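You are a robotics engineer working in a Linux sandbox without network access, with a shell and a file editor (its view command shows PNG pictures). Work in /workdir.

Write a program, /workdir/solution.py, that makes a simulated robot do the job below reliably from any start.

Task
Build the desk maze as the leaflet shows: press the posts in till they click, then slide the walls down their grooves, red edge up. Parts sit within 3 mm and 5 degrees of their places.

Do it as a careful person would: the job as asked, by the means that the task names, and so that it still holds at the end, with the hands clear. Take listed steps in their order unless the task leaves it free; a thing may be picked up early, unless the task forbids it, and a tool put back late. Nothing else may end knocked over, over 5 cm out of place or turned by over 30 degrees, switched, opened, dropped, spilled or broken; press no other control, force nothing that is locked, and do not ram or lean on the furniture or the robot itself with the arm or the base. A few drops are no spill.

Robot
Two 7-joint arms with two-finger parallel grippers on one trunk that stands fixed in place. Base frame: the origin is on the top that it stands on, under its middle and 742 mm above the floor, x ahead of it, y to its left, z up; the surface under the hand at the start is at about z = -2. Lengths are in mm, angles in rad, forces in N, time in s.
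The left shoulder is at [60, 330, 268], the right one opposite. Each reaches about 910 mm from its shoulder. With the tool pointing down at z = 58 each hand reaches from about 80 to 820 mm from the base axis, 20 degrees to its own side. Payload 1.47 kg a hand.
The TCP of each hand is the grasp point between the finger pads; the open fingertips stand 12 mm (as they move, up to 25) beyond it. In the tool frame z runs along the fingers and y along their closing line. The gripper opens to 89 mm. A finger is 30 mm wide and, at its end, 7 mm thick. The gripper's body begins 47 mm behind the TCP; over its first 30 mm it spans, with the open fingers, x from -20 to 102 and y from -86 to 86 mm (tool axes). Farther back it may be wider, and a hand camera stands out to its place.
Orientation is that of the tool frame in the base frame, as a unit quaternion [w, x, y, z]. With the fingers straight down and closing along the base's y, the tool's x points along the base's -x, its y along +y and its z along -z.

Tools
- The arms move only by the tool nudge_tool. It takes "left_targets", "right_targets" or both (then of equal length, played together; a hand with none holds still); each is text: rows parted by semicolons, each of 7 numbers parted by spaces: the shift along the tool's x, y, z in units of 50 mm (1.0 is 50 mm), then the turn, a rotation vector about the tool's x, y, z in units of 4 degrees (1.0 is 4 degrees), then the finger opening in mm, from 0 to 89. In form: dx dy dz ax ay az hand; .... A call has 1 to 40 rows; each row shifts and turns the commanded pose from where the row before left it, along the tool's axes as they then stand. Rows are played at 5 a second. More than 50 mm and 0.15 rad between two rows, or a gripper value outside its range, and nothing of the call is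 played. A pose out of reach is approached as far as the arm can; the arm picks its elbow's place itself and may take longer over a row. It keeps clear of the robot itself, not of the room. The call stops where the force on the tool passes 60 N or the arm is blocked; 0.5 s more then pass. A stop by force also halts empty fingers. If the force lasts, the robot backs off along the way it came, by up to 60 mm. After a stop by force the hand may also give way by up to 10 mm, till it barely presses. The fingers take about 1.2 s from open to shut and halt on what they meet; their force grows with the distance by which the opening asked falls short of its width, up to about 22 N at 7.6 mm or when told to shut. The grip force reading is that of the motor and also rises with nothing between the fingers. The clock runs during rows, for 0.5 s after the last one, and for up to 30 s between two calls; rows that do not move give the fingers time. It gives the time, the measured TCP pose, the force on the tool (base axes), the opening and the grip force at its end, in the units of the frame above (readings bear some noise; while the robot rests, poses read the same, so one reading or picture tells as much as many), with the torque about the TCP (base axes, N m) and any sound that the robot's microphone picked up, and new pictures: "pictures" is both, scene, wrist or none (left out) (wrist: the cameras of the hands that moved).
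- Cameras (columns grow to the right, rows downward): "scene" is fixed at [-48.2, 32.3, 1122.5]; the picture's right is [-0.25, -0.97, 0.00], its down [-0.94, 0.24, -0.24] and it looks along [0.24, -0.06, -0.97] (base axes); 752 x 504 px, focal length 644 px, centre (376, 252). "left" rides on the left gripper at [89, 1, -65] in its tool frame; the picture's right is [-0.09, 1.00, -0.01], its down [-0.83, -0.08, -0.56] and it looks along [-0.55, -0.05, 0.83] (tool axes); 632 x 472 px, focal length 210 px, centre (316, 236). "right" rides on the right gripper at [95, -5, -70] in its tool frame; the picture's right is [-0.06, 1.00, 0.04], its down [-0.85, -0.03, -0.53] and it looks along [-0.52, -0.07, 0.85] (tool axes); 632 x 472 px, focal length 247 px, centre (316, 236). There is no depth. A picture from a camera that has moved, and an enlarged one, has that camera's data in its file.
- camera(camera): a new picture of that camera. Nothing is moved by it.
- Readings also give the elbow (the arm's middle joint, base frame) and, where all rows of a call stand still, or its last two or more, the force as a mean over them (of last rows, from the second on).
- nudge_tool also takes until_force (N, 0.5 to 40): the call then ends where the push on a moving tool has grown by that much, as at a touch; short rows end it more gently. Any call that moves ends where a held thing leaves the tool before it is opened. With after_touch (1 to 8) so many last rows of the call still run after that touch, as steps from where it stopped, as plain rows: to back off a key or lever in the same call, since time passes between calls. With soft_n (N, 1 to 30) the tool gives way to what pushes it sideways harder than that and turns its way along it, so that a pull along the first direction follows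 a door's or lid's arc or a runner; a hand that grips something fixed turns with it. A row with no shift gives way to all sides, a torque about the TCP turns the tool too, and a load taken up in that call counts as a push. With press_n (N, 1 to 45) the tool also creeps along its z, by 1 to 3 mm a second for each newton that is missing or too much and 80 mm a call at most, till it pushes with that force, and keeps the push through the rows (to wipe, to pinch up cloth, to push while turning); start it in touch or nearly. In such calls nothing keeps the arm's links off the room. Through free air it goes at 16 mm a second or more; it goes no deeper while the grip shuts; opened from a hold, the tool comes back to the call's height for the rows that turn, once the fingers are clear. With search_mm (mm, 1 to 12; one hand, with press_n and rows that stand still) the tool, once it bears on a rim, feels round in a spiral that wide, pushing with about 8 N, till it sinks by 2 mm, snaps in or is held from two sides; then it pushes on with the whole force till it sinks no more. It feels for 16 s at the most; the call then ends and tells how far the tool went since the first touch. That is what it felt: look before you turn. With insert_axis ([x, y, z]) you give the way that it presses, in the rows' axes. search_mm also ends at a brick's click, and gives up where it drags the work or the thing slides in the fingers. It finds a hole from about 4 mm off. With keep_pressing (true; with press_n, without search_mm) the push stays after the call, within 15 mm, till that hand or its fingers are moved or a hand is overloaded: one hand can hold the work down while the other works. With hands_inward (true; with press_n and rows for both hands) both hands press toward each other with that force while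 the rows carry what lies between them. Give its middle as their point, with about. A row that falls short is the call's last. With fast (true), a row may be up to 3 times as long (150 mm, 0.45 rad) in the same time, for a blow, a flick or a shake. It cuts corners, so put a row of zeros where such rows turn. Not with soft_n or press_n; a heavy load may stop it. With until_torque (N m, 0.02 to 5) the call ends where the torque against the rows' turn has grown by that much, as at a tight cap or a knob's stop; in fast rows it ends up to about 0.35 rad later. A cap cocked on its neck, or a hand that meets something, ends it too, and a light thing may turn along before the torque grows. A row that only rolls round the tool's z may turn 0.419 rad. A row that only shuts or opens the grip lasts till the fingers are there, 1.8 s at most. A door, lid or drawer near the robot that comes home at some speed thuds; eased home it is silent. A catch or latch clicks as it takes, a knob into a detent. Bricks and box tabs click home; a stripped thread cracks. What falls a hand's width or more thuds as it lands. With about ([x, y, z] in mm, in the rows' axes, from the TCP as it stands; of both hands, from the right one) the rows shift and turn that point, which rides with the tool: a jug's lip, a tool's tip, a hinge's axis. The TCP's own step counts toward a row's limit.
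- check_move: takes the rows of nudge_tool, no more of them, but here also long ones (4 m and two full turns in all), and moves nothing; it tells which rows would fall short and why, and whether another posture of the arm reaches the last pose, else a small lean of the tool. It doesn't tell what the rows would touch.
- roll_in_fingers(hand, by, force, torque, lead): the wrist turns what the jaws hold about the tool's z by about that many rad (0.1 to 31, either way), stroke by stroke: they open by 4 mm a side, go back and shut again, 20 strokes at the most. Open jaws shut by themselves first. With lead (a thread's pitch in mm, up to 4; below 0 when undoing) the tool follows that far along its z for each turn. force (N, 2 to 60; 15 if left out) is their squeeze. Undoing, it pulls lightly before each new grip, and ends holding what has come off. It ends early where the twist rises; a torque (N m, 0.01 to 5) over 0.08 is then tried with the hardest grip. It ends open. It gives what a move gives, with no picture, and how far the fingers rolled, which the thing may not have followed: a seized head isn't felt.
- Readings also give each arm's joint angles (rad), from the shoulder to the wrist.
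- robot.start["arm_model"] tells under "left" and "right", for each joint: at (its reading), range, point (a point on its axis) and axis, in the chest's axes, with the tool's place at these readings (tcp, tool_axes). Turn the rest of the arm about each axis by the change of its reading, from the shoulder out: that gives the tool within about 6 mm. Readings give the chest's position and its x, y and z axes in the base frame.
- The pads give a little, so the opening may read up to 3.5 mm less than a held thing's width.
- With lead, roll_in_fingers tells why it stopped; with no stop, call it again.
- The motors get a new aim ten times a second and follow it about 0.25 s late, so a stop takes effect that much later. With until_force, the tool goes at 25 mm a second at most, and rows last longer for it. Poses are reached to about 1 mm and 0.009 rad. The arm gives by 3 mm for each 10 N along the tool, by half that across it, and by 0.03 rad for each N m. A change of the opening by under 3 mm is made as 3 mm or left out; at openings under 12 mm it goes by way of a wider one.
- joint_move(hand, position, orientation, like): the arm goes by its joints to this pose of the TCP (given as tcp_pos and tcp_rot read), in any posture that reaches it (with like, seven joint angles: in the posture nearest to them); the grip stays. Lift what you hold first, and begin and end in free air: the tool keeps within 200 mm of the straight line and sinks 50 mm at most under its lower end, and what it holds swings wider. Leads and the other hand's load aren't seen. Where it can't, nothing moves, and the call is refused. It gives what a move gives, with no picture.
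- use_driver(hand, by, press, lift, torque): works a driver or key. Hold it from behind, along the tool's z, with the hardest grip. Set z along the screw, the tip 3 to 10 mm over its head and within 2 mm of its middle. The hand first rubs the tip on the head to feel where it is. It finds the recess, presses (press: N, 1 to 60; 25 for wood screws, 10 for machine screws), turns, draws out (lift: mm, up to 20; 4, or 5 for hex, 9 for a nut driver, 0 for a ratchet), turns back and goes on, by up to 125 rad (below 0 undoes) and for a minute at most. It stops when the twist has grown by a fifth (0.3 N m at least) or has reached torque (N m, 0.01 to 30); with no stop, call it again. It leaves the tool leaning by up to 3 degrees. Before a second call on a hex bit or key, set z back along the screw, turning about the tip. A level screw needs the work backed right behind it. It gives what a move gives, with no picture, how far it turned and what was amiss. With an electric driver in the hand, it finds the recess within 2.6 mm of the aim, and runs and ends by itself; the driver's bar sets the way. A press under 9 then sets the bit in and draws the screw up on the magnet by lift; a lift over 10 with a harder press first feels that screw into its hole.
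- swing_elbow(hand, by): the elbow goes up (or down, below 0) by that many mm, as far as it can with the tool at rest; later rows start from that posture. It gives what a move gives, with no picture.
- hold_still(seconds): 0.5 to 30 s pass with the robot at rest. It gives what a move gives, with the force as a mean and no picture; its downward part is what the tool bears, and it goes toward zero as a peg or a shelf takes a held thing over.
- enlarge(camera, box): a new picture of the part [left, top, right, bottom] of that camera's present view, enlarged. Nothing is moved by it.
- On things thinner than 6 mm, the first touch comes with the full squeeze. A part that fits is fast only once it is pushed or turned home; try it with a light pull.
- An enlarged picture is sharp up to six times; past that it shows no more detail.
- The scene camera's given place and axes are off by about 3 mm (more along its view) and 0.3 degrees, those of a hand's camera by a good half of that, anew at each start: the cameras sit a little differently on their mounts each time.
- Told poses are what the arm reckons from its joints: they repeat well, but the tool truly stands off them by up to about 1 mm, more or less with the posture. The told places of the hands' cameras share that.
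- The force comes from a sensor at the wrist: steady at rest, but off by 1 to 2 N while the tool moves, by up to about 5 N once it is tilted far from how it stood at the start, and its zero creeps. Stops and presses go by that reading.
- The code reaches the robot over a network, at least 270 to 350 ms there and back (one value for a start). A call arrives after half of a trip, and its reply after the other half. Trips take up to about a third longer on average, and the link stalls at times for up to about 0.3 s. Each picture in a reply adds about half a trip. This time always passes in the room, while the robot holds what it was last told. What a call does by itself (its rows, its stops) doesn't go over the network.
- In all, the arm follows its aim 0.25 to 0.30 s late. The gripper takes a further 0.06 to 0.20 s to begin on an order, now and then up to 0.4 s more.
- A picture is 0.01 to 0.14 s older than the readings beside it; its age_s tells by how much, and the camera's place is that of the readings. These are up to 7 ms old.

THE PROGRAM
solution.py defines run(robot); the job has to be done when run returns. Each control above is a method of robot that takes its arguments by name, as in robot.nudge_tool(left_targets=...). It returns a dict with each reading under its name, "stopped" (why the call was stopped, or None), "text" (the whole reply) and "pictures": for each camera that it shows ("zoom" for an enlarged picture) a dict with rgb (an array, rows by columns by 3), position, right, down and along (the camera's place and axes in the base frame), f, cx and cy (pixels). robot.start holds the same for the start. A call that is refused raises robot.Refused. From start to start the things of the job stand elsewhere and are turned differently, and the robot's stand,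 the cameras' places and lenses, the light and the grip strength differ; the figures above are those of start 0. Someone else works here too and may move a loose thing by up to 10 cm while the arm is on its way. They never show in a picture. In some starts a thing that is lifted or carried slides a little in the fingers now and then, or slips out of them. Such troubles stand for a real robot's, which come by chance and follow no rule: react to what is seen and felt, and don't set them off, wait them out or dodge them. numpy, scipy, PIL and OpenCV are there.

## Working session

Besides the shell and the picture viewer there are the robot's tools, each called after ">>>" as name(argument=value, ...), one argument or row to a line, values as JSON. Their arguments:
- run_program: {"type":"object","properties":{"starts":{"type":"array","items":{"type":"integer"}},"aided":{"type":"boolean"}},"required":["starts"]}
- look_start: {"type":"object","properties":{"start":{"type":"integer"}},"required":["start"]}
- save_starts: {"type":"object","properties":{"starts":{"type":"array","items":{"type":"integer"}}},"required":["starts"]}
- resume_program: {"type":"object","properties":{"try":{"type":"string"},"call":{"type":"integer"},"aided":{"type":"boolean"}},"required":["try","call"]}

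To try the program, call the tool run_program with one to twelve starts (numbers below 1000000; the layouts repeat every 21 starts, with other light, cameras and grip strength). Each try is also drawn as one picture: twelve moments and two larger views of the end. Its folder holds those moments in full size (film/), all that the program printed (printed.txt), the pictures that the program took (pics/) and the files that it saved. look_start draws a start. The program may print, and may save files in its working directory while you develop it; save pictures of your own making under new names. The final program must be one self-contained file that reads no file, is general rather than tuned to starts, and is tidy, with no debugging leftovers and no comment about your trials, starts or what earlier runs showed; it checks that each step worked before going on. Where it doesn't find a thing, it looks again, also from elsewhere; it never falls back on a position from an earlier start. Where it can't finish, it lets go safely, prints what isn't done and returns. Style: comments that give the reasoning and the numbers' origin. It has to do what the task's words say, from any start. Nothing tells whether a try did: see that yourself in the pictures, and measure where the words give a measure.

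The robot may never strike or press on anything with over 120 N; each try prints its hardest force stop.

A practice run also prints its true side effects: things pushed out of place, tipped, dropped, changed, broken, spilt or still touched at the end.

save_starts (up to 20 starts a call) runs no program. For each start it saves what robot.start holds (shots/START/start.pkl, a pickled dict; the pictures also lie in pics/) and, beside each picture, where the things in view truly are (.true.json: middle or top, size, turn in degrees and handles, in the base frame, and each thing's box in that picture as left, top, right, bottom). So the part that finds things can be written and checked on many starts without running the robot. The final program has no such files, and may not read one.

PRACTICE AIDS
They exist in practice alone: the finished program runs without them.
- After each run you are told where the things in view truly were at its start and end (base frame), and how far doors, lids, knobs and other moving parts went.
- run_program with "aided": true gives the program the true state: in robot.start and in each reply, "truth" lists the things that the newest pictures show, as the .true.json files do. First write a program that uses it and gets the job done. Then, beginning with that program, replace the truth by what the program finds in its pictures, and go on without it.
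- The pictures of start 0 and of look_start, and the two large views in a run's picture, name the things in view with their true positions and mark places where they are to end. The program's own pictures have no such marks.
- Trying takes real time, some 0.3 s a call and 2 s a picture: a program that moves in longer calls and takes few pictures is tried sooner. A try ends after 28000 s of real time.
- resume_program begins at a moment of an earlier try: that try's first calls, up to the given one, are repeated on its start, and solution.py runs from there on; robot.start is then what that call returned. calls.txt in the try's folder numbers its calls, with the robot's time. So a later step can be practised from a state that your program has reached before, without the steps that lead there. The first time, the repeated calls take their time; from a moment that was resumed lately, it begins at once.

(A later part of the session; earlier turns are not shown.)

View /workdir/view/a.png

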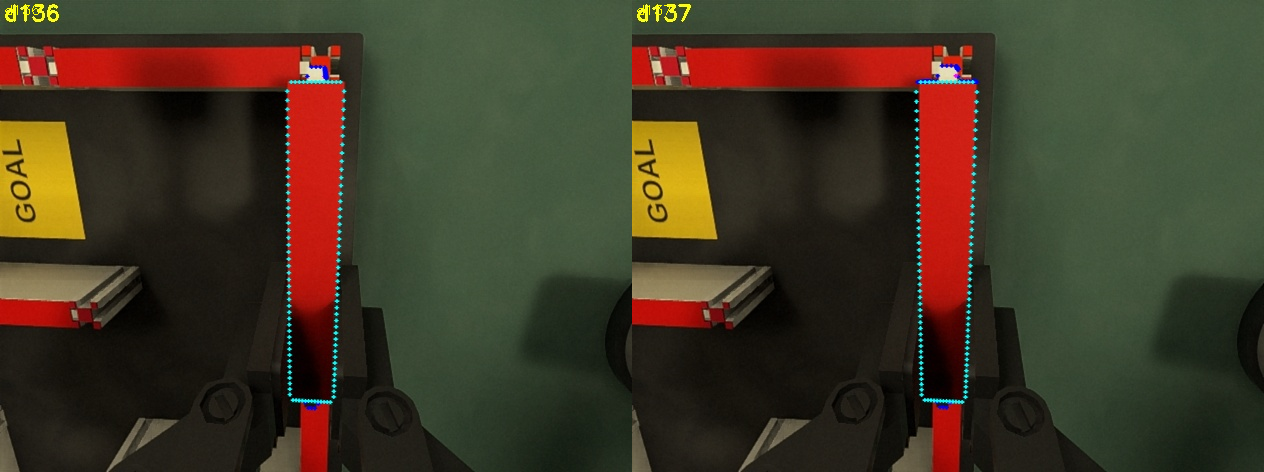

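```bash
cd /workdir; wc -l src/*.py; cat src/p8*.py
```

```text
   188 src/p1_base.py
   119 src/p2_view.py
   205 src/p3_board.py
   249 src/p4_parts.py
   250 src/p5_arm.py
   153 src/p6_desk.py
   322 src/p7_plan.py
   646 src/p8_build.py
  2132 total


# ---------------------------------------------------------------------------- the job

# Places from which to search the table, to either side of the board and in its axes.
SEARCH_GRID = (70, -20), (110, 150), (330, 60), (300, -140), (130, -220), (500, 120), (500, -140)


class Builder:
    """Carries out the job step by step, looking and feeling as it goes."""

    def __init__(self, robot):
        self.arms = {hand: Arm(robot, hand) for hand in HANDS}
        self.planner = Planner(self.arms)
        self.desk = None
        self.plan = []
        self.losses = []  # places near which a part was last known to be
        self.searches = self.sweeps = 0  # of single places, and of the whole table in vain
        self.let_downs = []  # poses of suspects that were no parts
        self.unchecked = None  # (arm, pose) of a part that is going in, or has just gone in
        self.went_home = False  # whether that part was heard or felt to go home

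    # Getting about

    def lift(self, arm, height, step=40.0):
        """Raise a hand. If some part of the robot is over it, step aside so that the next try finds room."""
        try:
            arm.rise(height - arm.tool[2, 3], step)
        except Blocked:
            for reach, heading in itertools.product((40, 80), np.arange(8) * np.pi / 4):
                way = apply(turn(z=heading), (reach, 0, height - arm.tool[2, 3]))
                stages = [shift(*k * way) @ arm.tool for k in (0.25, 0.5, 0.75, 1)]
                if clearance(sum(map(arm.solids, stages), []), self.desk.things()) > 0 and arm.reaches(stages[-1]):
                    arm.glide(stages[-1], step)
                    break
            raise

    def travel(self, arm, tool, joints):
        """Bring a hand to a pose in free air."""
        near = arm.stands_like(joints, 0.3) and apart(arm.tool, tool) < 40
        if self.desk is None:  # before the survey the hands stay high
            arm.swing(tool, joints)
        elif near:
            arm.glide(tool)
        else:
            start, end, last = self.planner.route(arm, tool, joints)
            if start[2, 3] > arm.tool[2, 3] + 5:
                self.lift(arm, start[2, 3])
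            arm.swing(end, last)
            if end[2, 3] > tool[2, 3] + 1:
                arm.glide(tool)

    def rest(self, arm, number=0):
        tool, joints = self.planner.rests[arm.hand][number]
        if not arm.stands_like(joints, 0.3) or np.linalg.norm((tool - arm.tool)[:3, 3]) > 10:
            self.travel(arm, tool, joints)

    def go(self, way):
        arm, other = way.arm, self.arms[OTHER[way.arm.hand]]
        rising = [solid for up in (0, 80, 160) for solid in arm.solids(shift(z=up) @ arm.tool)]
        if clearance(rising, self.planner.resting[other.hand][way.rest]) < 15 and apart(arm.tool, way.hover) > 40:
            self.rest(arm)  # or the other hand would hem it in
        self.rest(other, way.rest)
        self.travel(arm, way.hover, way.joints)

    def look_from(self, arm, tool):
        """A picture from a pose well above the table, or None if the arm cannot get there."""
        joints = arm.chain.posture(tool)
        if joints is None:
            return None
        self.travel(arm, tool, joints)
        return arm.look()

    # Finding things

    def survey(self):
        """Find the board, calibrate the cameras on it, and take note of all else."""
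        for arm in self.arms.values():
            arm.grip(WIDE)
            if arm.tool[2, 3] < 290:
                arm.rise(300 - arm.tool[2, 3])
            self.rest(arm)
        views, board = [], None
        # Each hand looks over its half of the table, inward and outward; then again from elsewhere.
        for ahead, height in ((300, 300), (350, 260), (320, 340)):
            for hand, arm in self.arms.items():
                for aside, heading in ((430, -90), (200, -90), (380, 100)):
                    tool = downward((ahead, SIDE[hand] * aside, height), SIDE[hand] * heading * DEG)
                    views += filter(None, [self.look_from(arm, tool)])
                self.rest(arm)
            sightings = [(find_board(view, BOARD_THICK), view) for view in views]
            sightings = [(apart(guess.frame, view.frame), guess) for guess, view in sightings if guess]
            if sightings:
                board = min(sightings, key=lambda sighting: sighting[0])[1]
                break
        if board is None:
            raise Trouble("the board is not to be found")
        board = self.retry(lambda attempt: self.calibrate(board, views, attempt))
        self.desk = self.planner.desk = Desk(board, [arm.chain.shoulder for arm in self.arms.values()], views)
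        for view in views:
            self.desk.notice(view, view.on_level(view.centre, view.eye[2] / 2), 380)
        self.plan = self.retry(self.read_leaflet)

    @staticmethod
    def retry(step, attempts=4):
        for attempt in range(attempts - 1):
            try:
                return step(attempt)
            except Trouble as trouble:
                print(f"Trying again: {trouble}")
        return step(attempts - 1)

    def calibrate(self, board, views, attempt):
        """Each hand sees the board from three places and feels its height; all views are then mended."""
        close, touched = [], {}
        for hand, arm in self.arms.items():
            self.rest(self.arms[OTHER[hand]])
            heading = bearing(board.frame[:3, 3] - arm.chain.shoulder) + SIDE[hand] * (0.8 + 0.1 * attempt)
            for along, about in ((-90, 0), (90, 0), (0, np.pi)):
                place = apply(board.frame, (SIDE[hand] * along, -10, 160 + 15 * attempt))
                close += filter(None, [self.look_from(arm, downward(place, heading + about))])
            arm.grip(30)
            arm.rise(board.z + fingertip(30) + 22 - arm.tool[2, 3])
            if arm.touch_down(50, force=3.0, step=2.0) < 2:
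                raise Trouble("the board is not to be felt")
            touched[hand] = arm.told[2, 3] - fingertip(30)
            arm.opening = WIDE
            arm.rise(200)
        board, corrections = calibrate(close, board, touched)
        views += close
        for hand, arm in self.arms.items():
            arm.offset, arm.mount = corrections[hand]
        for view in views:
            view.frame = corrections[view.hand][0] @ view.told @ corrections[view.hand][1]
        log("board", board.numbers, touched, [(a.offset[:3, 3], a.mount[:3, 3]) for a in self.arms.values()])
        return board

    def read_leaflet(self, attempt):
        """The walls of the leaflet's plan, in the order of its steps."""
        sheet, bounds = self.desk.leaflet
        arm = self.arms[HANDS[(attempt + 1) % 2]]
        self.rest(self.arms[OTHER[arm.hand]])
        place = self.desk.board.frame @ shift(70 - 25 * attempt, 70, 250)
        self.look_from(arm, downward(place[:3, 3], self.desk.board.yaw + np.pi / 2, -0.55))
        middle = bounds.mean(0)
        for across, up in ((1, 0), (0, 0), (1, 1), (0, 1)):  # quarter by quarter, till the plan shows
            quarter = box((middle[0], bounds[across, 0]), (middle[1], bounds[up, 1]), 0)
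            try:
                walls = read_plan(arm.look(apply(sheet, corners(quarter))), sheet)
            except Trouble:
                continue
            if all(edge in walls for edge in EDGES if leaflet_step(edge) > 3):  # a maze is closed all round
                log("plan", [w for w in walls if leaflet_step(w) == 3])
                return sorted(walls, key=leaflet_step)
        raise Trouble("the leaflet's plan is not to be read")

    def look_over(self, point, height=230):
        """Bring a camera over a place on the table, from another side than last time; returns its arm or None."""
        self.searches += 1
        way = self.planner.viewpoint(point, height, 2.4 * self.searches)
        if way:
            self.go(way)
            way.arm.grip(WIDE)
        return way and way.arm

    def search(self, kind, point):
        """Look for parts around a place. While one is missing, all that is white gets a closer look."""
        desk, point = self.desk, np.r_[point[:2], self.desk.board.table]
        arm = self.look_over(point)
        if arm is None:
            return
        view = arm.look()
        desk.notice(view, point, 260)
        needed = len(NODES if kind == "post" else self.plan) - len(desk.built[kind])
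        log("search", kind, point, needed, len(desk.parts(kind)), [f[:2, 3] for f in desk.suspects(view, kind, point)], pic=(view, desk.shapes[kind], pose(point), _dump(self)))
        suspects = [frame for frame in desk.suspects(view, kind, point)
                    if sum(apart(frame, other) < 12 for other in self.let_downs) < 2 + self.sweeps]
        for frame in suspects[:4]:
            if len(desk.parts(kind)) < needed or desk.level(frame[:3, 3]) == desk.board.z:
                part = Part(desk.shapes[kind], frame)
                if self.examine(arm, part):
                    desk.loose.append(part)
                else:
                    self.let_downs.append(frame)

    def find_board_again(self):
        """Measure the board's place anew by its posts' red tops, in case it has been pushed."""
        old = self.desk.board
        arm = self.look_over(old.frame[:3, 3], 260)
        view = arm and arm.look()
        guess = view and find_board(view, old.z)
        guess = Board(*guess.numbers[:4], old.scale) if guess else old
        tops = [(node, find_mark(view, guess, node, True)) for node in self.desk.built["post"] if view]
        tops = [(node, top) for node, top in tops if top is not None]
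        if len(tops) >= 3:
            def placed(x):
                return Board(x[0], x[1], old.z, x[2], old.scale)

            self.desk.board = placed(least_squares(
                lambda x: np.ravel([(placed(x).at(node)[:3, 3] - top)[:2] for node, top in tops]),
                guess.numbers[[0, 1, 3]], loss="soft_l1").x)
            log("board again", self.desk.board.numbers)

    def examine(self, arm, part):
        """Find a part's exact pose in an enlarged picture; returns whether it is there."""
        desk, shape = self.desk, part.shape
        view = arm.look(apply(part.frame, corners(grown(part.solid, 8 + shape.size.max() / 5)[1])))
        others = desk.kit(but=part)
        screens = [*others, *desk.stand, *desk.back, desk.leaflet]
        frame, share = locate_part(view, shape, part.frame, desk.levels_near(part.frame), screens)
        log("examine", shape.kind, frame[:3, 3], (frame - part.frame)[:3, 3], frame[2, :3], share, pic=(view, shape, frame, part.frame, np.eye(4), desk.levels_near(part.frame), screens))
        # One camera tells distance poorly, so what is in line with a known part of this kind is that part.
        twins = [unit(other[:3, 3] - view.eye) for other, bounds in others if bounds is shape.bounds]
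        if (share < FITS or view.shows(apply(frame, shape.points), screens).mean() < 0.4
                or clearance([(frame, shape.bounds)], others) < -8
                or any(np.linalg.norm(np.cross(ray, frame[:3, 3] - view.eye)) < 7 for ray in twins)):
            return False
        part.frame, part.distance = frame, 0.0
        return True

    def confirm(self, arm, part):
        """Measure a part's pose from close by, or strike it off the list."""
        if not (arm and self.examine(arm, part)):
            self.desk.loose.remove(part)
            self.desk.dismissed.append(part.frame)
            self.losses.append(part.frame[:3, 3])
            raise Trouble(f"there is no {part.shape.kind} where one was seen")

    def inspect(self, arm, also=(), too_high=None):
        """Measure how the part sits in the hand, in a picture that shows the points `also` too.

        One camera tells distance poorly. A touch that has shown the part to be lower
        than thought by `too_high` settles it.
        """
        shape, tool = arm.part.shape, arm.tool
        guess, axes, spread = tool @ arm.held, tool[:3, :3], (1.4, 1.4, 1.4, 0.005, 0.02, 0.01)
        view = arm.look([*apply(guess, corners(grown(arm.part.solid, 7)[1])), *also])
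        ray = unit(guess[:3, 3] - view.eye)
        if too_high is not None:
            guess, spread = shift(*(-too_high * ray / ray[2])) @ guess, (3, 1.4, 0.1, 0.005, 0.08, 0.01)
            axes = np.column_stack([np.cross(tool[:3, 1], UP), tool[:3, 1], UP])
        frame, share = fit_part(view, shape, [guess], axes, spread)
        log("inspect", shape.kind, (inverse(tool) @ frame - arm.held)[:3, 3], rotation_vector(inverse(tool) @ frame @ inverse(arm.held)) / DEG, share, pic=(view, shape, frame, guess, tool))
        if too_high is None and share < 0.75:  # it may have slid or turned between the pads
            guesses = [nudged(guess, axes, np.r_[depth * ray @ axes * (1, 0, 1), 0, pitch, 0])
                       for depth in (0, -8, 8) for pitch in np.arange(-60, 61, 6) * DEG]
            slid, support = fit_part(view, shape, guesses, axes, (16, 1.4, 16, 0.005, 0.1, 0.01), tries=3)
            if support > share + 0.1:
                frame, share = slid, support
                log("SLID", shape.kind, (inverse(tool) @ frame - arm.held)[:3, 3], rotation_vector(inverse(tool) @ frame @ inverse(arm.held)) / DEG, share, pic=(view, shape, frame, guess, tool))
        if share < 0.45:
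            raise Trouble(f"the {shape.kind} in the {arm.hand} hand is not to be made out")
        arm.held = inverse(tool) @ frame
        return view

    def around(self, node):
        """Points that frame a socket, or the top of the post in it."""
        return apply(self.desk.board.at(node, HEIGHT * (node in self.desk.built["post"])), corners(box(28, 28, 0)))

    def sight(self, view, node):
        """How far a socket, or the post in it, is from where it should be."""
        mark = find_mark(view, self.desk.board, node, node in self.desk.built["post"])
        if mark is None:
            log("unseen", node, pic=(view, self.desk.shapes["post"], self.desk.seat("post", node)))
            raise Lost(f"the place {node} of the board is not to be seen")
        return (mark - self.desk.board.at(node)[:3, 3]) * (1, 1, 0)

    # Handling parts

    def choose(self, parts, place):
        """The part that is easiest to take: (part, Approach, Grasp), or None."""
        for limit in (3, 20):  # the awkward grasps are many, so they are weighed only when no easy one is left
            best = None
            for part in sorted(parts, key=lambda part: part.cost):
                choice = self.planner.pick(part, place, limit)
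                part.cost = choice[0].cost if choice else max(part.cost, limit)
                if choice:
                    best, limit = (part, *choice), min(part.cost, 3)
< truncated lines 289-368 >
..., force=4.0)
        if short > 3.5:
            part.distance, part.bumps = np.inf, min(part.bumps + 1, 2)
            raise Trouble("the fingers came down on something")
        arm.grip(0)
        log("gripped", short, arm.width, width, (arm.tool - tool)[:3, 3])
        if not -3.5 < arm.width - width < 1.5:  # the pads give by up to 3.5 mm
            arm.grip(opening)
            part.distance = np.inf
            raise Trouble(f"the fingers have missed the {part.shape.kind}")
        self.desk.loose.remove(part)
        missed = (inverse(arm.tool) @ tool)[:3, 3]
        arm.part, arm.held = part, shift(missed[0], 0, missed[2]) @ held
        if (aside := self.desk.way_out(part)).any():
            arm.glide(shift(*aside[:2], 3) @ arm.offset @ arm.aim, step=5.0)
        arm.rise(way.hover[2, 3] - arm.tool[2, 3], step=20)

    def hand_over(self, giver, ways):
        taker = ways[1].arm
        self.travel(giver, ways[0].tool, ways[0].joints)
        self.inspect(giver)
        options = [giver.tool @ relative for _, relative in handovers(giver.part.shape, giver.held, giver.width)]
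        target = next((tool for tool in options if alike(ways[1].tool, tool, 0.25)), None)
        if target is None:
            return  # the part has shifted so much that this has to be planned anew
        width = np.ptp(giver.part.shape.bounds[:, 1])
        taker.grip(width + 2 * GAP)
        self.travel(taker, target @ shift(z=-STAND_OFF), ways[1].joints)
        taker.glide(target @ shift(z=-22), step=12)
        taker.glide(target, step=4, until_force=5.0)
        if np.linalg.norm((taker.tool - target)[:3, 3]) > 2.5:
            taker.back_off()
            raise Trouble("the hands have touched")
        taker.grip(0)
        log("taken", taker.width, (inverse(target) @ taker.tool)[:3, 3], rotation_vector(inverse(target) @ taker.tool) / DEG)
        if not -3.5 < taker.width - width < 1.5:
            taker.grip(width + 2 * GAP)
            taker.back_off()
            raise Trouble("the second hand has missed the part")
        taker.part, taker.held = giver.part, squared(giver.part.shape, inverse(taker.tool) @ giver.tool @ giver.held)
        giver.release()
        giver.back_off()

    def set_down(self, arm):
        """Put the held part on a free spot of the table."""
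        way = self.planner.free_spot(arm)
        log("set down", way.tool[:3, 3])
        self.go(way)
        arm.glide(shift(z=25) @ way.tool)
        arm.touch_down(27, force=3.0, step=3.0)
        part = Part(arm.part.shape, way.tool @ arm.held)
        part.failures[arm.hand] = arm.part.failures[arm.hand] + 0.4  # in time, the other hand gets its turn
        self.desk.loose.append(part)
        arm.release()
        arm.rise(way.hover[2, 3] - arm.tool[2, 3], step=20)

    def lower(self, arm, seat, rim):
        """Feel the held part down into its seat, `rim` mm deep. If it stays out, it is kept in hand.

        There is under 1 mm of play. The joints' friction leaves the part off by as much,
        and the camera, along its line of sight, by up to 3 mm. Where the part lands on the
        rim, the first of these errors is read off and mended, and the second is tried out.
        """
        self.unchecked, arm.clicked = (arm, seat), False
        arm.touch_down(arm.over(seat) + 2, force=4.0, step=2.5)
        log("lowered", (arm.tool @ arm.held - seat)[:3, 3] @ seat[:3, :3], arm.force)
        for trial in (0, 0.8, -0.8, 1.7, -1.7, 2.6, -2.6):
            if arm.over(seat) > rim - 2.5 and arm.width > WIDTH / 3:
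                error = (arm.tool @ arm.held - seat)[:2, 3]
                arm.glide(shift(*(trial * seat[:2, 0] - error), 4) @ arm.offset @ arm.aim, step=4.0)
                arm.touch_down(arm.over(seat) + 2, force=4.0, step=2.5)
                log("lowered again", trial, (arm.tool @ arm.held - seat)[:3, 3] @ seat[:3, :3], arm.force)
        if not arm.clicked and 2 < arm.over(seat) < HEIGHT - 8:  # it rubs in the grooves or on the peg's taper
            arm.touch_down(arm.over(seat) + 4, force=11.0, step=2.5)
            log("lowered harder", (arm.tool @ arm.held - seat)[:3, 3] @ seat[:3, :3], arm.force)
        if not arm.clicked and arm.over(seat) > min(rim / 2, 8):
            self.unchecked = None
            raise Trouble(f"the {arm.part.shape.kind} does not go down")

    def press_post(self, way, seat, node):
        """Press the held post into a socket till it clicks."""
        arm, peg = way.arm, PEG * self.desk.board.scale
        # With the peg on the board just behind the socket, one picture gives the exact way between them.
        behind = shift(*(12 * np.cross(way.tool[:3, 1], UP) + peg * UP)) @ seat
        arm.glide(shift(z=25) @ behind @ inverse(arm.held), step=20)
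        view = self.inspect(arm, self.around(node))
        if not alike(seat @ inverse(arm.held), way.tool, 0.1):
            raise Trouble("the post has turned in the fingers")
        self.sight(view, node)
        arm.glide(shift(z=8) @ behind @ inverse(arm.held), step=12)
        arm.touch_down(16, force=3.0, step=1.5)
        log("felt", arm.over(behind))
        if abs(arm.over(behind)) > 6:
            raise Trouble("the peg does not touch the board where it should")
        off = self.sight(self.inspect(arm, self.around(node), too_high=arm.over(behind)), node)
        log("socket", node, arm.hand, off)
        self.desk.follow(off)
        seat = shift(*off) @ seat
        arm.rise(10)
        arm.settle(shift(z=peg + 2) @ seat @ inverse(arm.held))
        log("settled", (arm.tool @ arm.held - seat)[:3, 3], rotation_vector(arm.tool @ arm.held @ inverse(seat)) / DEG)
        self.lower(arm, seat, peg)
        for force in (18.0, 30.0, 42.0):  # no harder than it takes, and not once the post slides in the fingers
            if not arm.clicked and arm.over(seat) > -3:
                arm.press(max(arm.over(seat), 0) + 3, force)
                log("pressed", force, arm.clicked, (arm.tool @ arm.held - seat)[:3, 3], arm.force)
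        self.went_home = arm.clicked
        arm.release()

    def slide_wall(self, way, seat, edge):
        """Slide the held wall down between two posts."""
        arm, board = way.arm, self.desk.board
        entry = shift(z=HEIGHT * board.scale + 2)
        # From 65 mm to the side the camera sees both posts past the wall and the fingers.
        aside = 65 * seat[:3, 1] * np.copysign(1, seat[:3, 1] @ (board.frame - seat)[:3, 3])
        arm.glide(shift(*(aside + 23 * UP)) @ entry @ way.tool, step=20)
        self.inspect(arm)
        if not alike(seat @ inverse(arm.held), way.tool, 0.1):
            raise Trouble("the wall has turned in the fingers")
        near, far = sorted(edge, key=lambda node: -board.at(node)[:, 3] @ way.tool[:, 0])
        offs = {node: self.sight(arm.look(self.around(node)), node) for node in edge}
        span = (board.at(far) - board.at(near))[:3, 3]
        seat = swung(seat, board.at(near)[:3, 3], np.cross(span, offs[far] - offs[near]) / (span @ span))
        log("tops", edge, arm.hand, offs[near], offs[far])

        def second_look():
            """The wall's near end and its post are close together now, unless the one hides the other."""
            view = self.inspect(arm, self.around(near))
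            view.screens.append((arm.tool @ arm.held, arm.part.shape.bounds))
            top = find_mark(view, board, near, True, reach=3.0)
            if top is not None:
                offs[near][:2] = top[:2] - board.at(near)[:2, 3]
            log("near", top is not None, offs[near])
            return shift(*offs[near]) @ entry @ seat @ inverse(arm.held)

        arm.settle(shift(*offs[near]) @ entry @ seat @ inverse(arm.held), second_look)
        self.desk.follow(offs[near])
        seat = shift(*offs[near]) @ seat
        log("settled", (arm.tool @ arm.held - seat)[:3, 3] @ seat[:3, :3], rotation_vector(arm.tool @ arm.held @ inverse(seat)) / DEG @ seat[:3, :3])
        self.lower(arm, seat, HEIGHT * board.scale)
        self.went_home = abs(arm.over(seat)) < 1.5
        arm.release()

    def sits_right(self, view, kind, place):
        """Whether a view shows a part's red top at its place; seen aslant, one that stands proud is off."""
        board = self.desk.board
        if kind == "post":
            top = find_mark(view, board, place, True)
            log("sits", None if top is None else top - board.at(place, HEIGHT)[:3, 3])
            return top is not None and apart(pose(top), board.at(place)) < 2
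        top = apply(self.desk.seat(kind, place), [board.scale * np.array([x, y, HEIGHT / 2])
                                                  for x in range(-38, 39, 4) for y in (-3, 0, 3)])
        columns, rows = view.project(top[view.shows(top)]).round().astype(int).T
        log("sits", len(rows), (redness(view.rgb[rows, columns]) > 0.35).sum())
        return len(rows) > 20 and (redness(view.rgb[rows, columns]) > 0.35).mean() > 0.9

    def push_home(self, arm, kind, seat):
        """Press on a part's top with shut fingertips; returns whether they feel it at its height."""
        arm.grip(0)
        top = seat[:3, 3] + UP * self.desk.shapes[kind].bounds[1, 2]
        tool = downward(top, bearing(-arm.tool[:, 0])) @ shift(z=-fingertip(0))
        arm.glide(shift(z=25) @ tool, step=15)
        height = arm.touch_down(30, force=3.0, step=2.0) - 5
        if height > -2:
            arm.press(height + 4, 42.0 if kind == "post" else 15.0)
            arm.rise(tool[2, 3] + max(height, 0) + 5 - (arm.offset @ arm.aim)[2, 3], step=10)
            height = arm.touch_down(arm.tool[2, 3] - tool[2, 3] + 5, force=3.0, step=2.0) - 5
        log("pushed", height)
        arm.rise(40)
        return abs(height) < 1.5

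    def check(self, kind, place):
        """See that the part just let go of is home; press it home if it is not."""
        arm, seat = self.unchecked
        arm.rise(self.desk.board.z + HEIGHT + 65 - arm.tool[2, 3], step=15)
        view = arm.look(apply(seat, corners(grown((seat, self.desk.shapes[kind].bounds), 8)[1])))
        home = self.went_home and self.sits_right(view, kind, place) or self.push_home(arm, kind, seat)
        self.unchecked, self.went_home = None, False
        if not home:
            self.losses.append(seat[:3, 3])
            raise Trouble(f"the {kind} has not gone home")
        self.desk.built[kind].append(place)

    def advance(self, kind, place):
        """Take the next step toward having a part at this place."""
        arm = next((arm for arm in self.arms.values() if arm.part), None)
        if self.unchecked:
            self.check(kind, place)
        elif arm is None:
            self.fetch(kind, place)
        elif arm.part.setbacks > 3:  # a new grip is worth a try
            self.set_down(arm)
        elif placing := self.planner.placing(arm, arm.part.shape, arm.held, place):
            self.go(placing[0])
            (self.press_post if kind == "post" else self.slide_wall)(*placing, place)
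        elif meeting := self.planner.meeting(arm):
            self.rest(meeting[1].arm)
            self.hand_over(arm, meeting)
        else:
            self.set_down(arm)

    def recover(self):
        """After trouble: find out what the hands still hold, and lift them clear."""
        for arm in self.arms.values():
            if arm.part and self.unchecked:  # it may be fast in the board, which would come along
                arm.release()
            elif arm.part:
                arm.rise(0, rest=4)
                arm.part.setbacks += 1
                if arm.width < WIDTH / 3:
                    print(f"A {arm.part.shape.kind} has slipped out of the {arm.hand} hand.")
                    self.losses += [arm.tool[:3, 3]] * 2  # worth a look from two sides
                    arm.release()
            if arm.tool[2, 3] < self.desk.board.table + HOVER - 20:
                self.lift(arm, self.desk.board.table + HOVER, step=15)

    def put(self, kind, place):
        """Keep at it until a part of this kind sits at its place."""
        trouble, self.sweeps = None, 0
        for _ in range(50):
            try:
                if trouble:
                    self.recover()
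                if isinstance(trouble, Lost):
                    self.find_board_again()
                trouble = None
                self.advance(kind, place)
            except Trouble as error:
                trouble = error
                print(f"Trying again: {error}")
            if place in self.desk.built[kind]:
                log("BUILT", kind, place)
                return
            if sum(arm.knocks for arm in self.arms.values()) > 1:
                raise Trouble("something that was not there before is in the hands' way")
            if self.sweeps > 3:
                break
        raise Trouble(f"the {kind} at {place} would not go in")

    def review(self):
        """Look the maze over from up to five sides; returns the walls that never show at their places."""
        amiss = self.plan
        for _ in range(5):
            if amiss and (arm := self.look_over(self.desk.board.frame[:3, 3], 200)):
                view = arm.look()
                amiss = [edge for edge in amiss if not self.sits_right(view, "wall", edge)]
                log("review", amiss)
        return amiss

    def build(self):
        self.survey()
        for node in SOCKETS:
            self.put("post", node)
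        self.desk.loose, self.let_downs = self.desk.parts("wall"), []  # what else was taken for a post is none
        for edge in self.plan:
            self.put("wall", edge)
        for edge in self.review():  # walls are not locked in, so a later step may have knocked one out
            self.desk.built["wall"].remove(edge)
            self.losses.append(self.desk.seat("wall", edge)[:3, 3])
            self.put("wall", edge)

    def finish(self):
        """Put down whatever is still held and take the hands away."""
        def clear(arm):
            if self.desk:
                self.recover()
            if arm.part:
                self.set_down(arm)
            self.rest(arm)

        for arm in sorted(self.arms.values(), key=lambda arm: arm.part is None):
            try:
                self.retry(lambda _: clear(arm))
            except Trouble as trouble:
                print(f"The {arm.hand} hand stays where it is: {trouble}")


def run(robot):
    builder = Builder(robot)
    try:
        builder.build()
        print("The maze is built.")
    except Exception as trouble:  # whatever it is, the hands still have to let go safely
        log("CRASH", __import__("traceback").format_exc()[-900:])
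        built = builder.desk.built if builder.desk else {"post": [], "wall": []}
        print(f"Not finished: {trouble}.")
        print("Posts missing:", [node for node in SOCKETS if node not in built["post"]])
        print("Walls missing:", [edge for edge in builder.plan if edge not in built["wall"]] if builder.plan else "all")
    builder.finish()
```

```bash
cd /workdir; sed -n 285,372p src/p8*.py; cat src/p5*.py
```

```text
        dragging = self.planner.dragging(part)
        if dragging is None:
            self.desk.loose.sort(key=lambda other: other is part)  # the others go first
            raise Trouble(f"a {part.shape.kind} lies where no hand gets at it")
        way, by = dragging
        arm, legs = way.arm, int(np.linalg.norm(by) / 70) + 1
        log("drag", part.frame[:3, 3], by, arm.hand)
        arm.grip(0)
        self.go(way)
        arm.glide(shift(z=HEIGHT) @ way.tool, step=20)
        for _ in range(legs):  # the height is felt anew for each leg
            arm.touch_down(arm.tool[2, 3] - way.tool[2, 3] + 5, force=3.0, step=2.5)
            begin = arm.tool
            if begin[2, 3] > way.tool[2, 3] + 12:
                break
            arm.rise(-2)  # which makes some 5 N
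            arm.glide(shift(*by / legs) @ arm.offset @ arm.aim, step=4.0, until_force=8.0)
            part.frame = shift(*(arm.tool - begin)[:2, 3]) @ part.frame
            log("dragged", (arm.tool - way.tool)[:3, 3], arm.force)
            arm.rise(6)
            if apart(arm.tool, begin) < np.linalg.norm(by) / legs - 4:
                break
        arm.rise(way.hover[2, 3] - arm.tool[2, 3], step=20)

    def fetch(self, kind, place):
        """Pick up a part of this kind for this place."""
        desk = self.desk
        grid = list(apply(desk.mat.plane, [(side * x, y, 0) for x, y in SEARCH_GRID for side in (1, -1)]))
        while self.losses or not desk.parts(kind):
            if not (self.losses or grid):
                desk.dismissed.clear()
                self.sweeps += 1
                raise Trouble(f"no {kind} is to be found")
            self.search(kind, (self.losses or grid).pop(0))
        # What lies on the board would be in the way, so it goes first.
        parts = [part for part in desk.parts(kind) if desk.level(part.frame[:3, 3]) == desk.board.z]
        parts = parts or desk.parts(kind)
        choice = self.choose(parts, place)
        if choice is None:
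            self.confirm(self.look_over(parts[0].frame[:3, 3], HOVER + 20), parts[0])
            choice = self.choose(parts[:1], place)
        if choice is None:
            return self.drag(parts[0])
        part, way, grasp = choice
        for _ in range(3):  # a close look may call for another grasp, which needs its own look
            arm = way.arm
            log("fetch", kind, part.frame[:3, 3], arm.hand, way.cost, grasp, way.rest, way.joints)
            try:
                self.go(way)
                arm.grip(max(arm.opening, 50))
                desk.notice(arm.look(), part.frame[:3, 3], 130)
                self.confirm(arm, part)
                choice = self.planner.pick(part, place, 20, hovering=True)
                if choice is None:
                    raise Trouble(f"there is no room to grasp a {kind}")
                way, grasp = choice
                if way.arm is arm and arm.stands_like(way.joints):
                    return self.take(part, way, grasp)
            except Trouble:
                part.failures.update({arm.hand: 0.4, (arm.hand, grasp): 2, **dict.fromkeys(enumerate(grasp), 0.3)})
                raise
        raise Trouble(f"no grasp on a {kind} stands up to a second look")

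    def take(self, part, way, grasp):
        arm = way.arm
        tool, opening, width, held = grasp_pose(part, grasp)
        log("take", arm.hand, way.cost, grasp, way.rest)
        self.rest(self.arms[OTHER[arm.hand]], way.rest)
        arm.grip(opening)
        if not arm.reaches(tool):
            raise Trouble(f"the {arm.hand} hand cannot get down to a {part.shape.kind}")
        # Fast to just over the tallest things, then feeling the way down between them.
        arm.settle(shift(z=self.desk.level(part.frame[:3, 3]) + 1.1 * HEIGHT + 42 - tool[2, 3]) @ tool)
        short = arm.touch_down(arm.tool[2, 3] - tool[2, 3], force=4.0)
        if short > 3.5:
            part.distance, part.bumps = np.inf, min(part.bumps + 1, 2)
            raise Trouble("the fingers came down on something")
        arm.grip(0)
        log("gripped", short, arm.width, width, (arm.tool - tool)[:3, 3])
        if not -3.5 < arm.width - width < 1.5:  # the pads give by up to 3.5 mm
            arm.grip(opening)
            part.distance = np.inf
            raise Trouble(f"the fingers have missed the {part.shape.kind}")
        self.desk.loose.remove(part)
        missed = (inverse(arm.tool) @ tool)[:3, 3]
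        arm.part, arm.held = part, shift(missed[0], 0, missed[2]) @ held
        if (aside := self.desk.way_out(part)).any():
            arm.glide(shift(*aside[:2], 3) @ arm.offset @ arm.aim, step=5.0)


# --------------------------------------------------------------------------- the arms

def finger_solids(tool, opening):
    """The fingers: 7 mm thick over their last 12 mm and 13 mm behind that."""
    tip, half = fingertip(opening), opening / 2
    return [(tool, box(30, (side * half, side * (half + thick)), (tip - back, tip - front)))
            for side in (-1, 1) for thick, front, back in ((7, 0, 12), (13, 12, 50))]


def hand_solids(tool, opening):
    """The whole hand, as outlined in pictures that the other hand took of it."""
    return finger_solids(tool, opening) + [(tool, bounds) for bounds in (
        box(26, opening + 72, (-32, fingertip(opening) - 38)),  # finger links
        box(20, 116 + 0.68 * opening, (-75, -32)),              # knuckles
        box(52, 100, (-90, -45)),                               # body
        box(76, 104, (-215, -90)),                              # motor and flange
        box((-58, 0), 34, (-120, -78)),                         # plug
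        box((0, 114), 48, (-105, -52)))]                        # camera


class Chain:
    """The joints of an arm, as told by robot.start."""

    def __init__(self, start, hand):
        model = start["arm_model"][hand]
        chest = pose(start["chest position"], np.transpose(start["chest axes"]))
        self.rest = np.array(model["at"])
        self.low, self.high = np.transpose(model["range"]) + [[0.08], [-0.08]]  # nearer, the elbow swings out
        self.low[1:3], self.high[2] = (-1.5, -1.2), 1.2  # beyond these the arm folds onto its own column
        self.points = apply(chest, model["point"])
        self.axes = unit(np.array(model["axis"]) @ chest[:3, :3].T)
        self.tool = chest @ pose(model["tcp"], Rotation.from_matrix(np.transpose(model["tool_axes"])).as_matrix())
        self.shoulder = self.points[0]

    def forward(self, joints):
        """The tool's pose, and a point and a direction for each joint's axis."""
        frame, points, axes = np.eye(4), [], []
        for point, axis, angle in zip(self.points, self.axes, joints - self.rest):
            points.append(apply(frame, point))
            axes.append(frame[:3, :3] @ axis)
            spin = rotation(angle * axis)
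            frame = frame @ pose(point - spin @ point, spin)
        return frame @ self.tool, np.array(points), np.array(axes)

    def solve(self, target, joints):
        """Joint angles near these for a tool pose, or None. The third joint is spared: the elbow stays up."""
        ease = np.array([1, 1, 0.25, 1, 1, 1, 1])
        low, high = np.minimum(self.low, joints), np.maximum(self.high, joints)  # the robot may have gone farther
        for _ in range(30):
            tool, points, axes = self.forward(joints)
            error = np.r_[(target - tool)[:3, 3] / 300, rotation_vector(target @ inverse(tool))]
            if np.abs(error).max() < 5e-4:
                return joints
            slopes = np.vstack([np.cross(axes, tool[:3, 3] - points).T / 300, axes.T]) * ease
            step = ease * (slopes.T @ np.linalg.solve(slopes @ slopes.T + 1e-4 * np.eye(6), error))
            free = joints + step * min(1, 0.5 / max(np.abs(step).max(), 1e-9))
            joints = np.clip(free, low, high)
            ease = np.where(joints == free, ease, 0.02)
        return None

    def posture(self, target):
        """An elbow-up posture for a tool pose, or None."""
        outward = bearing(target[:3, 3] - 250 * target[:3, 2] - self.shoulder)  # of the wrist
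        seed = np.array([self.axes[0, 2] * outward, 0, 0, 2.4, 0, 0.7, 0])
        tool, _, axes = self.forward(seed)
        spin = Rotation.from_matrix((target @ inverse(tool))[:3, :3]).as_quat()
        roll = wrap(2 * np.arctan2(spin[:3] @ axes[6], spin[3]))
        # Near the ends of its range, the last joint may do better from the other end.
        rolls = (np.clip(roll, -2.8, 2.8), -np.sign(roll) * 2.8)[:1 + (abs(roll) > 2)]
        postures = [self.solve(target, np.r_[seed[:6], roll]) for roll in rolls]
        return min((joints for joints in postures if joints is not None), key=lambda j: abs(j[2]), default=None)

    def links(self, joints):
        """Solids of the shoulder with the upper arm, and of the forearm with the wrist."""
        _, points, axes = self.forward(joints)
        inward = self.axes[0, 2] * axes[1]  # the two arms are mirror images
        upper = rod(points[1] - 55 * inward, points[1] + 105 * inward, 42) + rod(points[1], points[3], 48)
        upper += rod(points[1] + 55 * inward, (2 * points[1] + points[3]) / 3 + 55 * inward, 42)
        lower = rod(points[3], points[5], 45) + rod(points[5] - 65 * axes[5], points[5] + 65 * axes[5], 40)
        return upper, lower + rod(points[6] - 60 * axes[6], points[6] + 60 * axes[6], 40)


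class Arm:
    """One arm with its gripper and camera. Poses are mended by `offset` on the way in and out."""

    def __init__(self, robot, hand):
        self.robot, self.hand = robot, hand
        self.chain = Chain(robot.start, hand)
        self.offset = self.mount = np.eye(4)
        self.clicked = False
        self.knocks = 0  # how often it has run into something
        self.refused = []  # postures to which the robot has found no way
        self.read(robot.start)
        self.aim = self.told  # rows add to the commanded pose, which no reply tells
        self.opening = min(self.width, WIDE)
        self.lens = View(robot.camera(camera=hand)["pictures"][hand])
        self.bracket = inverse(self.told) @ self.lens.told
        self.part = self.held = None  # what it holds, and that part's pose in the tool frame

    @property
    def tool(self):
        return self.offset @ self.told

    def read(self, reply):
        w, x, y, z = reply[self.hand + "_tcp_rot"]
        self.told = pose(reply[self.hand + "_tcp_pos"], Rotation.from_quat([x, y, z, w]).as_matrix())
        self.joints = np.array(reply[self.hand + "_joint angles"])
        self.width = reply[self.hand + "_grip_width"]
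        self.force = np.array(reply[self.hand + "_ft_force"])
        self.clicked |= any(sound in str(reply.get("heard")) for sound in ("snap", "click"))
        self.knocks += f"({self.hand} hand): the force on the tool passed its limit" in str(reply.get("stopped"))

    def solids(self, tool, opening=None):
        load = [(tool @ self.held, self.part.shape.bounds)] if self.part else []
        return hand_solids(tool, self.width if opening is None else opening) + load

    def stands_like(self, joints, within=0.6):
        return np.abs(joints - self.joints).max() < within

    def over(self, seat):
        """How high the held part is over the pose that it is to have."""
        return (self.tool @ self.held - seat)[2, 3]

    def move(self, control, **arguments):
        try:
            reply = control(**arguments)
        except self.robot.Refused as refusal:
            raise Trouble(f"the {self.hand} arm refused a move: {refusal}") from refusal
        self.read(reply)
        log(None, reply, self.hand)
        return reply

    def swing(self, target, joints):
        """Go by the joints, to this posture.

        With a load the robot refuses wide swings; those are made in short legs along the same way.
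        """
        def leg(goal, posture):
            try:
                reply = self.robot.joint_move(
                    hand=self.hand, position=goal[:3, 3].tolist(), like=posture.tolist(),
                    orientation=np.roll(Rotation.from_matrix(goal[:3, :3]).as_quat(), 1).tolist())
            except self.robot.Refused as refusal:
                log("refused", str(refusal)[:200], self.joints, posture, goal[:3, 3])
                return False
            self.read(reply)
            log(None, reply, self.hand)
            self.aim = self.told if reply["stopped"] else goal
            if reply["stopped"]:
                raise Trouble(reply["stopped"])
            return True

        stages = list(np.linspace(self.joints, joints, 8)[1:-1]) if self.part else []
        while not leg(inverse(self.offset) @ target, joints):
            if not stages:
                self.refused.append(joints)
                raise Trouble(f"the {self.hand} arm finds no way")
            leg(self.chain.forward(stages[0])[0], stages.pop(0))

    def rows(self, goal, step, rest=0):
        """The straight way to a told pose in rows of at most `step` mm, then `rest` still rows."""
        way, spin = (goal - self.aim)[:3, 3], rotation_vector(inverse(self.aim) @ goal)
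        count = min(int(np.ceil(max(np.linalg.norm(way) / step, np.linalg.norm(spin) / 0.12) - 1e-6)), 40 - rest)
        rows = [np.r_[way @ self.aim[:3, :3] @ rotation(spin * k / count) / 50, spin / (4 * DEG)] / count
                for k in range(count)] + [np.zeros(6)] * max(rest, count == 0)
        text = "; ".join(" ".join(f"{number:.5f}" for number in (*row, self.opening)) for row in rows)
        return {self.hand + "_targets": text}

    def reaches(self, target):
        """Whether the robot itself finds the straight way to this pose open."""
        return "fall short" not in self.robot.check_move(**self.rows(inverse(self.offset) @ target, 20))["text"]

    def glide(self, target, step=40.0, rest=0, **feeling):
        """Go straight. A stop is trouble, except at a touch that the move feels for."""
        goal = inverse(self.offset) @ target
        reply = self.move(self.robot.nudge_tool, **self.rows(goal, step, rest), **feeling)
        stopped = reply["stopped"] or ""
        if "row's line" in stopped:
            line = unit((goal - self.aim)[:3, 3])
            self.aim = shift(*line * (line @ (self.told - goal)[:3, 3])) @ goal
        else:
            self.aim = self.told if stopped else goal
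        if stopped and ("row's line" not in stopped or not feeling):
            raise Trouble(stopped)
        if "out of reach" in reply["text"] and np.linalg.norm((self.told - goal)[:3, 3]) > 3:
            self.aim = self.told
            raise Blocked(f"the {self.hand} hand fell short")

    def rise(self, by, step=40.0, rest=0, **feeling):
        self.glide(shift(z=by) @ self.offset @ self.aim, step, rest, **feeling)

    def touch_down(self, by, force, step=5.0):
        """Sink until the push has grown by `force`; returns how much of the way was left."""
        lowest = self.aim[2, 3] - by
        self.rise(-by, step, until_force=force)
        return self.told[2, 3] - lowest

    def press(self, by, force):
        """From a touch, push straight down with this force on what may give by so much.

        The arm itself gives by 0.3 mm for each newton, and stretches outward by a
        fifth of that, which would drag the board along; the aim makes up for both.
        """
        more = float(np.clip(force - self.force[2], 1, 40))
        inward = unit(np.r_[(self.chain.shoulder - self.told[:3, 3])[:2], 0])
        way = (by + 0.3 * more) * (0.2 * inward - UP)
        self.glide(shift(*way) @ self.offset @ self.aim, step=2.0, until_force=more)

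    def settle(self, target, second_look=None):
        """Come down onto a pose from 18 mm above; halfway, `second_look` may tell a better one.

        By then the joints' friction pulls as it will further down. Most of the error
        that it leaves at a held part's foot is taken out; all of it would overshoot.
        """
        self.glide(shift(z=18) @ target, step=15.0)
        self.glide(shift(z=9) @ target, step=4.0)
        foot = (0, 0, 45)
        better = second_look() if second_look else target
        error = apply(target, foot) - apply(self.tool, foot)
        self.glide(shift(*0.7 * error[:2]) @ better, step=4.0)

    def grip(self, opening):
        if abs(opening - self.opening) > 0.5:
            self.opening = opening
            self.move(self.robot.nudge_tool, **self.rows(self.aim, 1.0, 2))

    def release(self):
        self.part = self.held = None
        self.grip(self.width + 2 * GAP)

    def back_off(self):
        self.glide(self.offset @ self.aim @ shift(z=-STAND_OFF - 15), step=20)

    def look(self, points=None):
        """A new picture, enlarged as far as these points allow."""
        if points is None:
            picture = self.robot.camera(camera=self.hand)["pictures"][self.hand]
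        else:
            self.lens.frame = self.tool @ self.bracket @ self.mount
            size = np.array(self.lens.rgb.shape[1::-1])
            pixels = np.clip(self.lens.project(points), 0, size)
            span = size * np.clip((np.ptp(pixels, axis=0) / size).max() * 1.1, 1 / 6, 0.98)
            corner = np.clip((pixels.min(0) + pixels.max(0) - span) / 2, 0, size - span)
            window = np.round(np.r_[corner, corner + span]).astype(int).tolist()
            picture = self.robot.enlarge(camera=self.hand, box=window)["pictures"]["zoom"]
        view = View(picture, self.offset, self.mount)
        view.hand, view.screens = self.hand, finger_solids(self.tool, self.width + 3)
        return view
```

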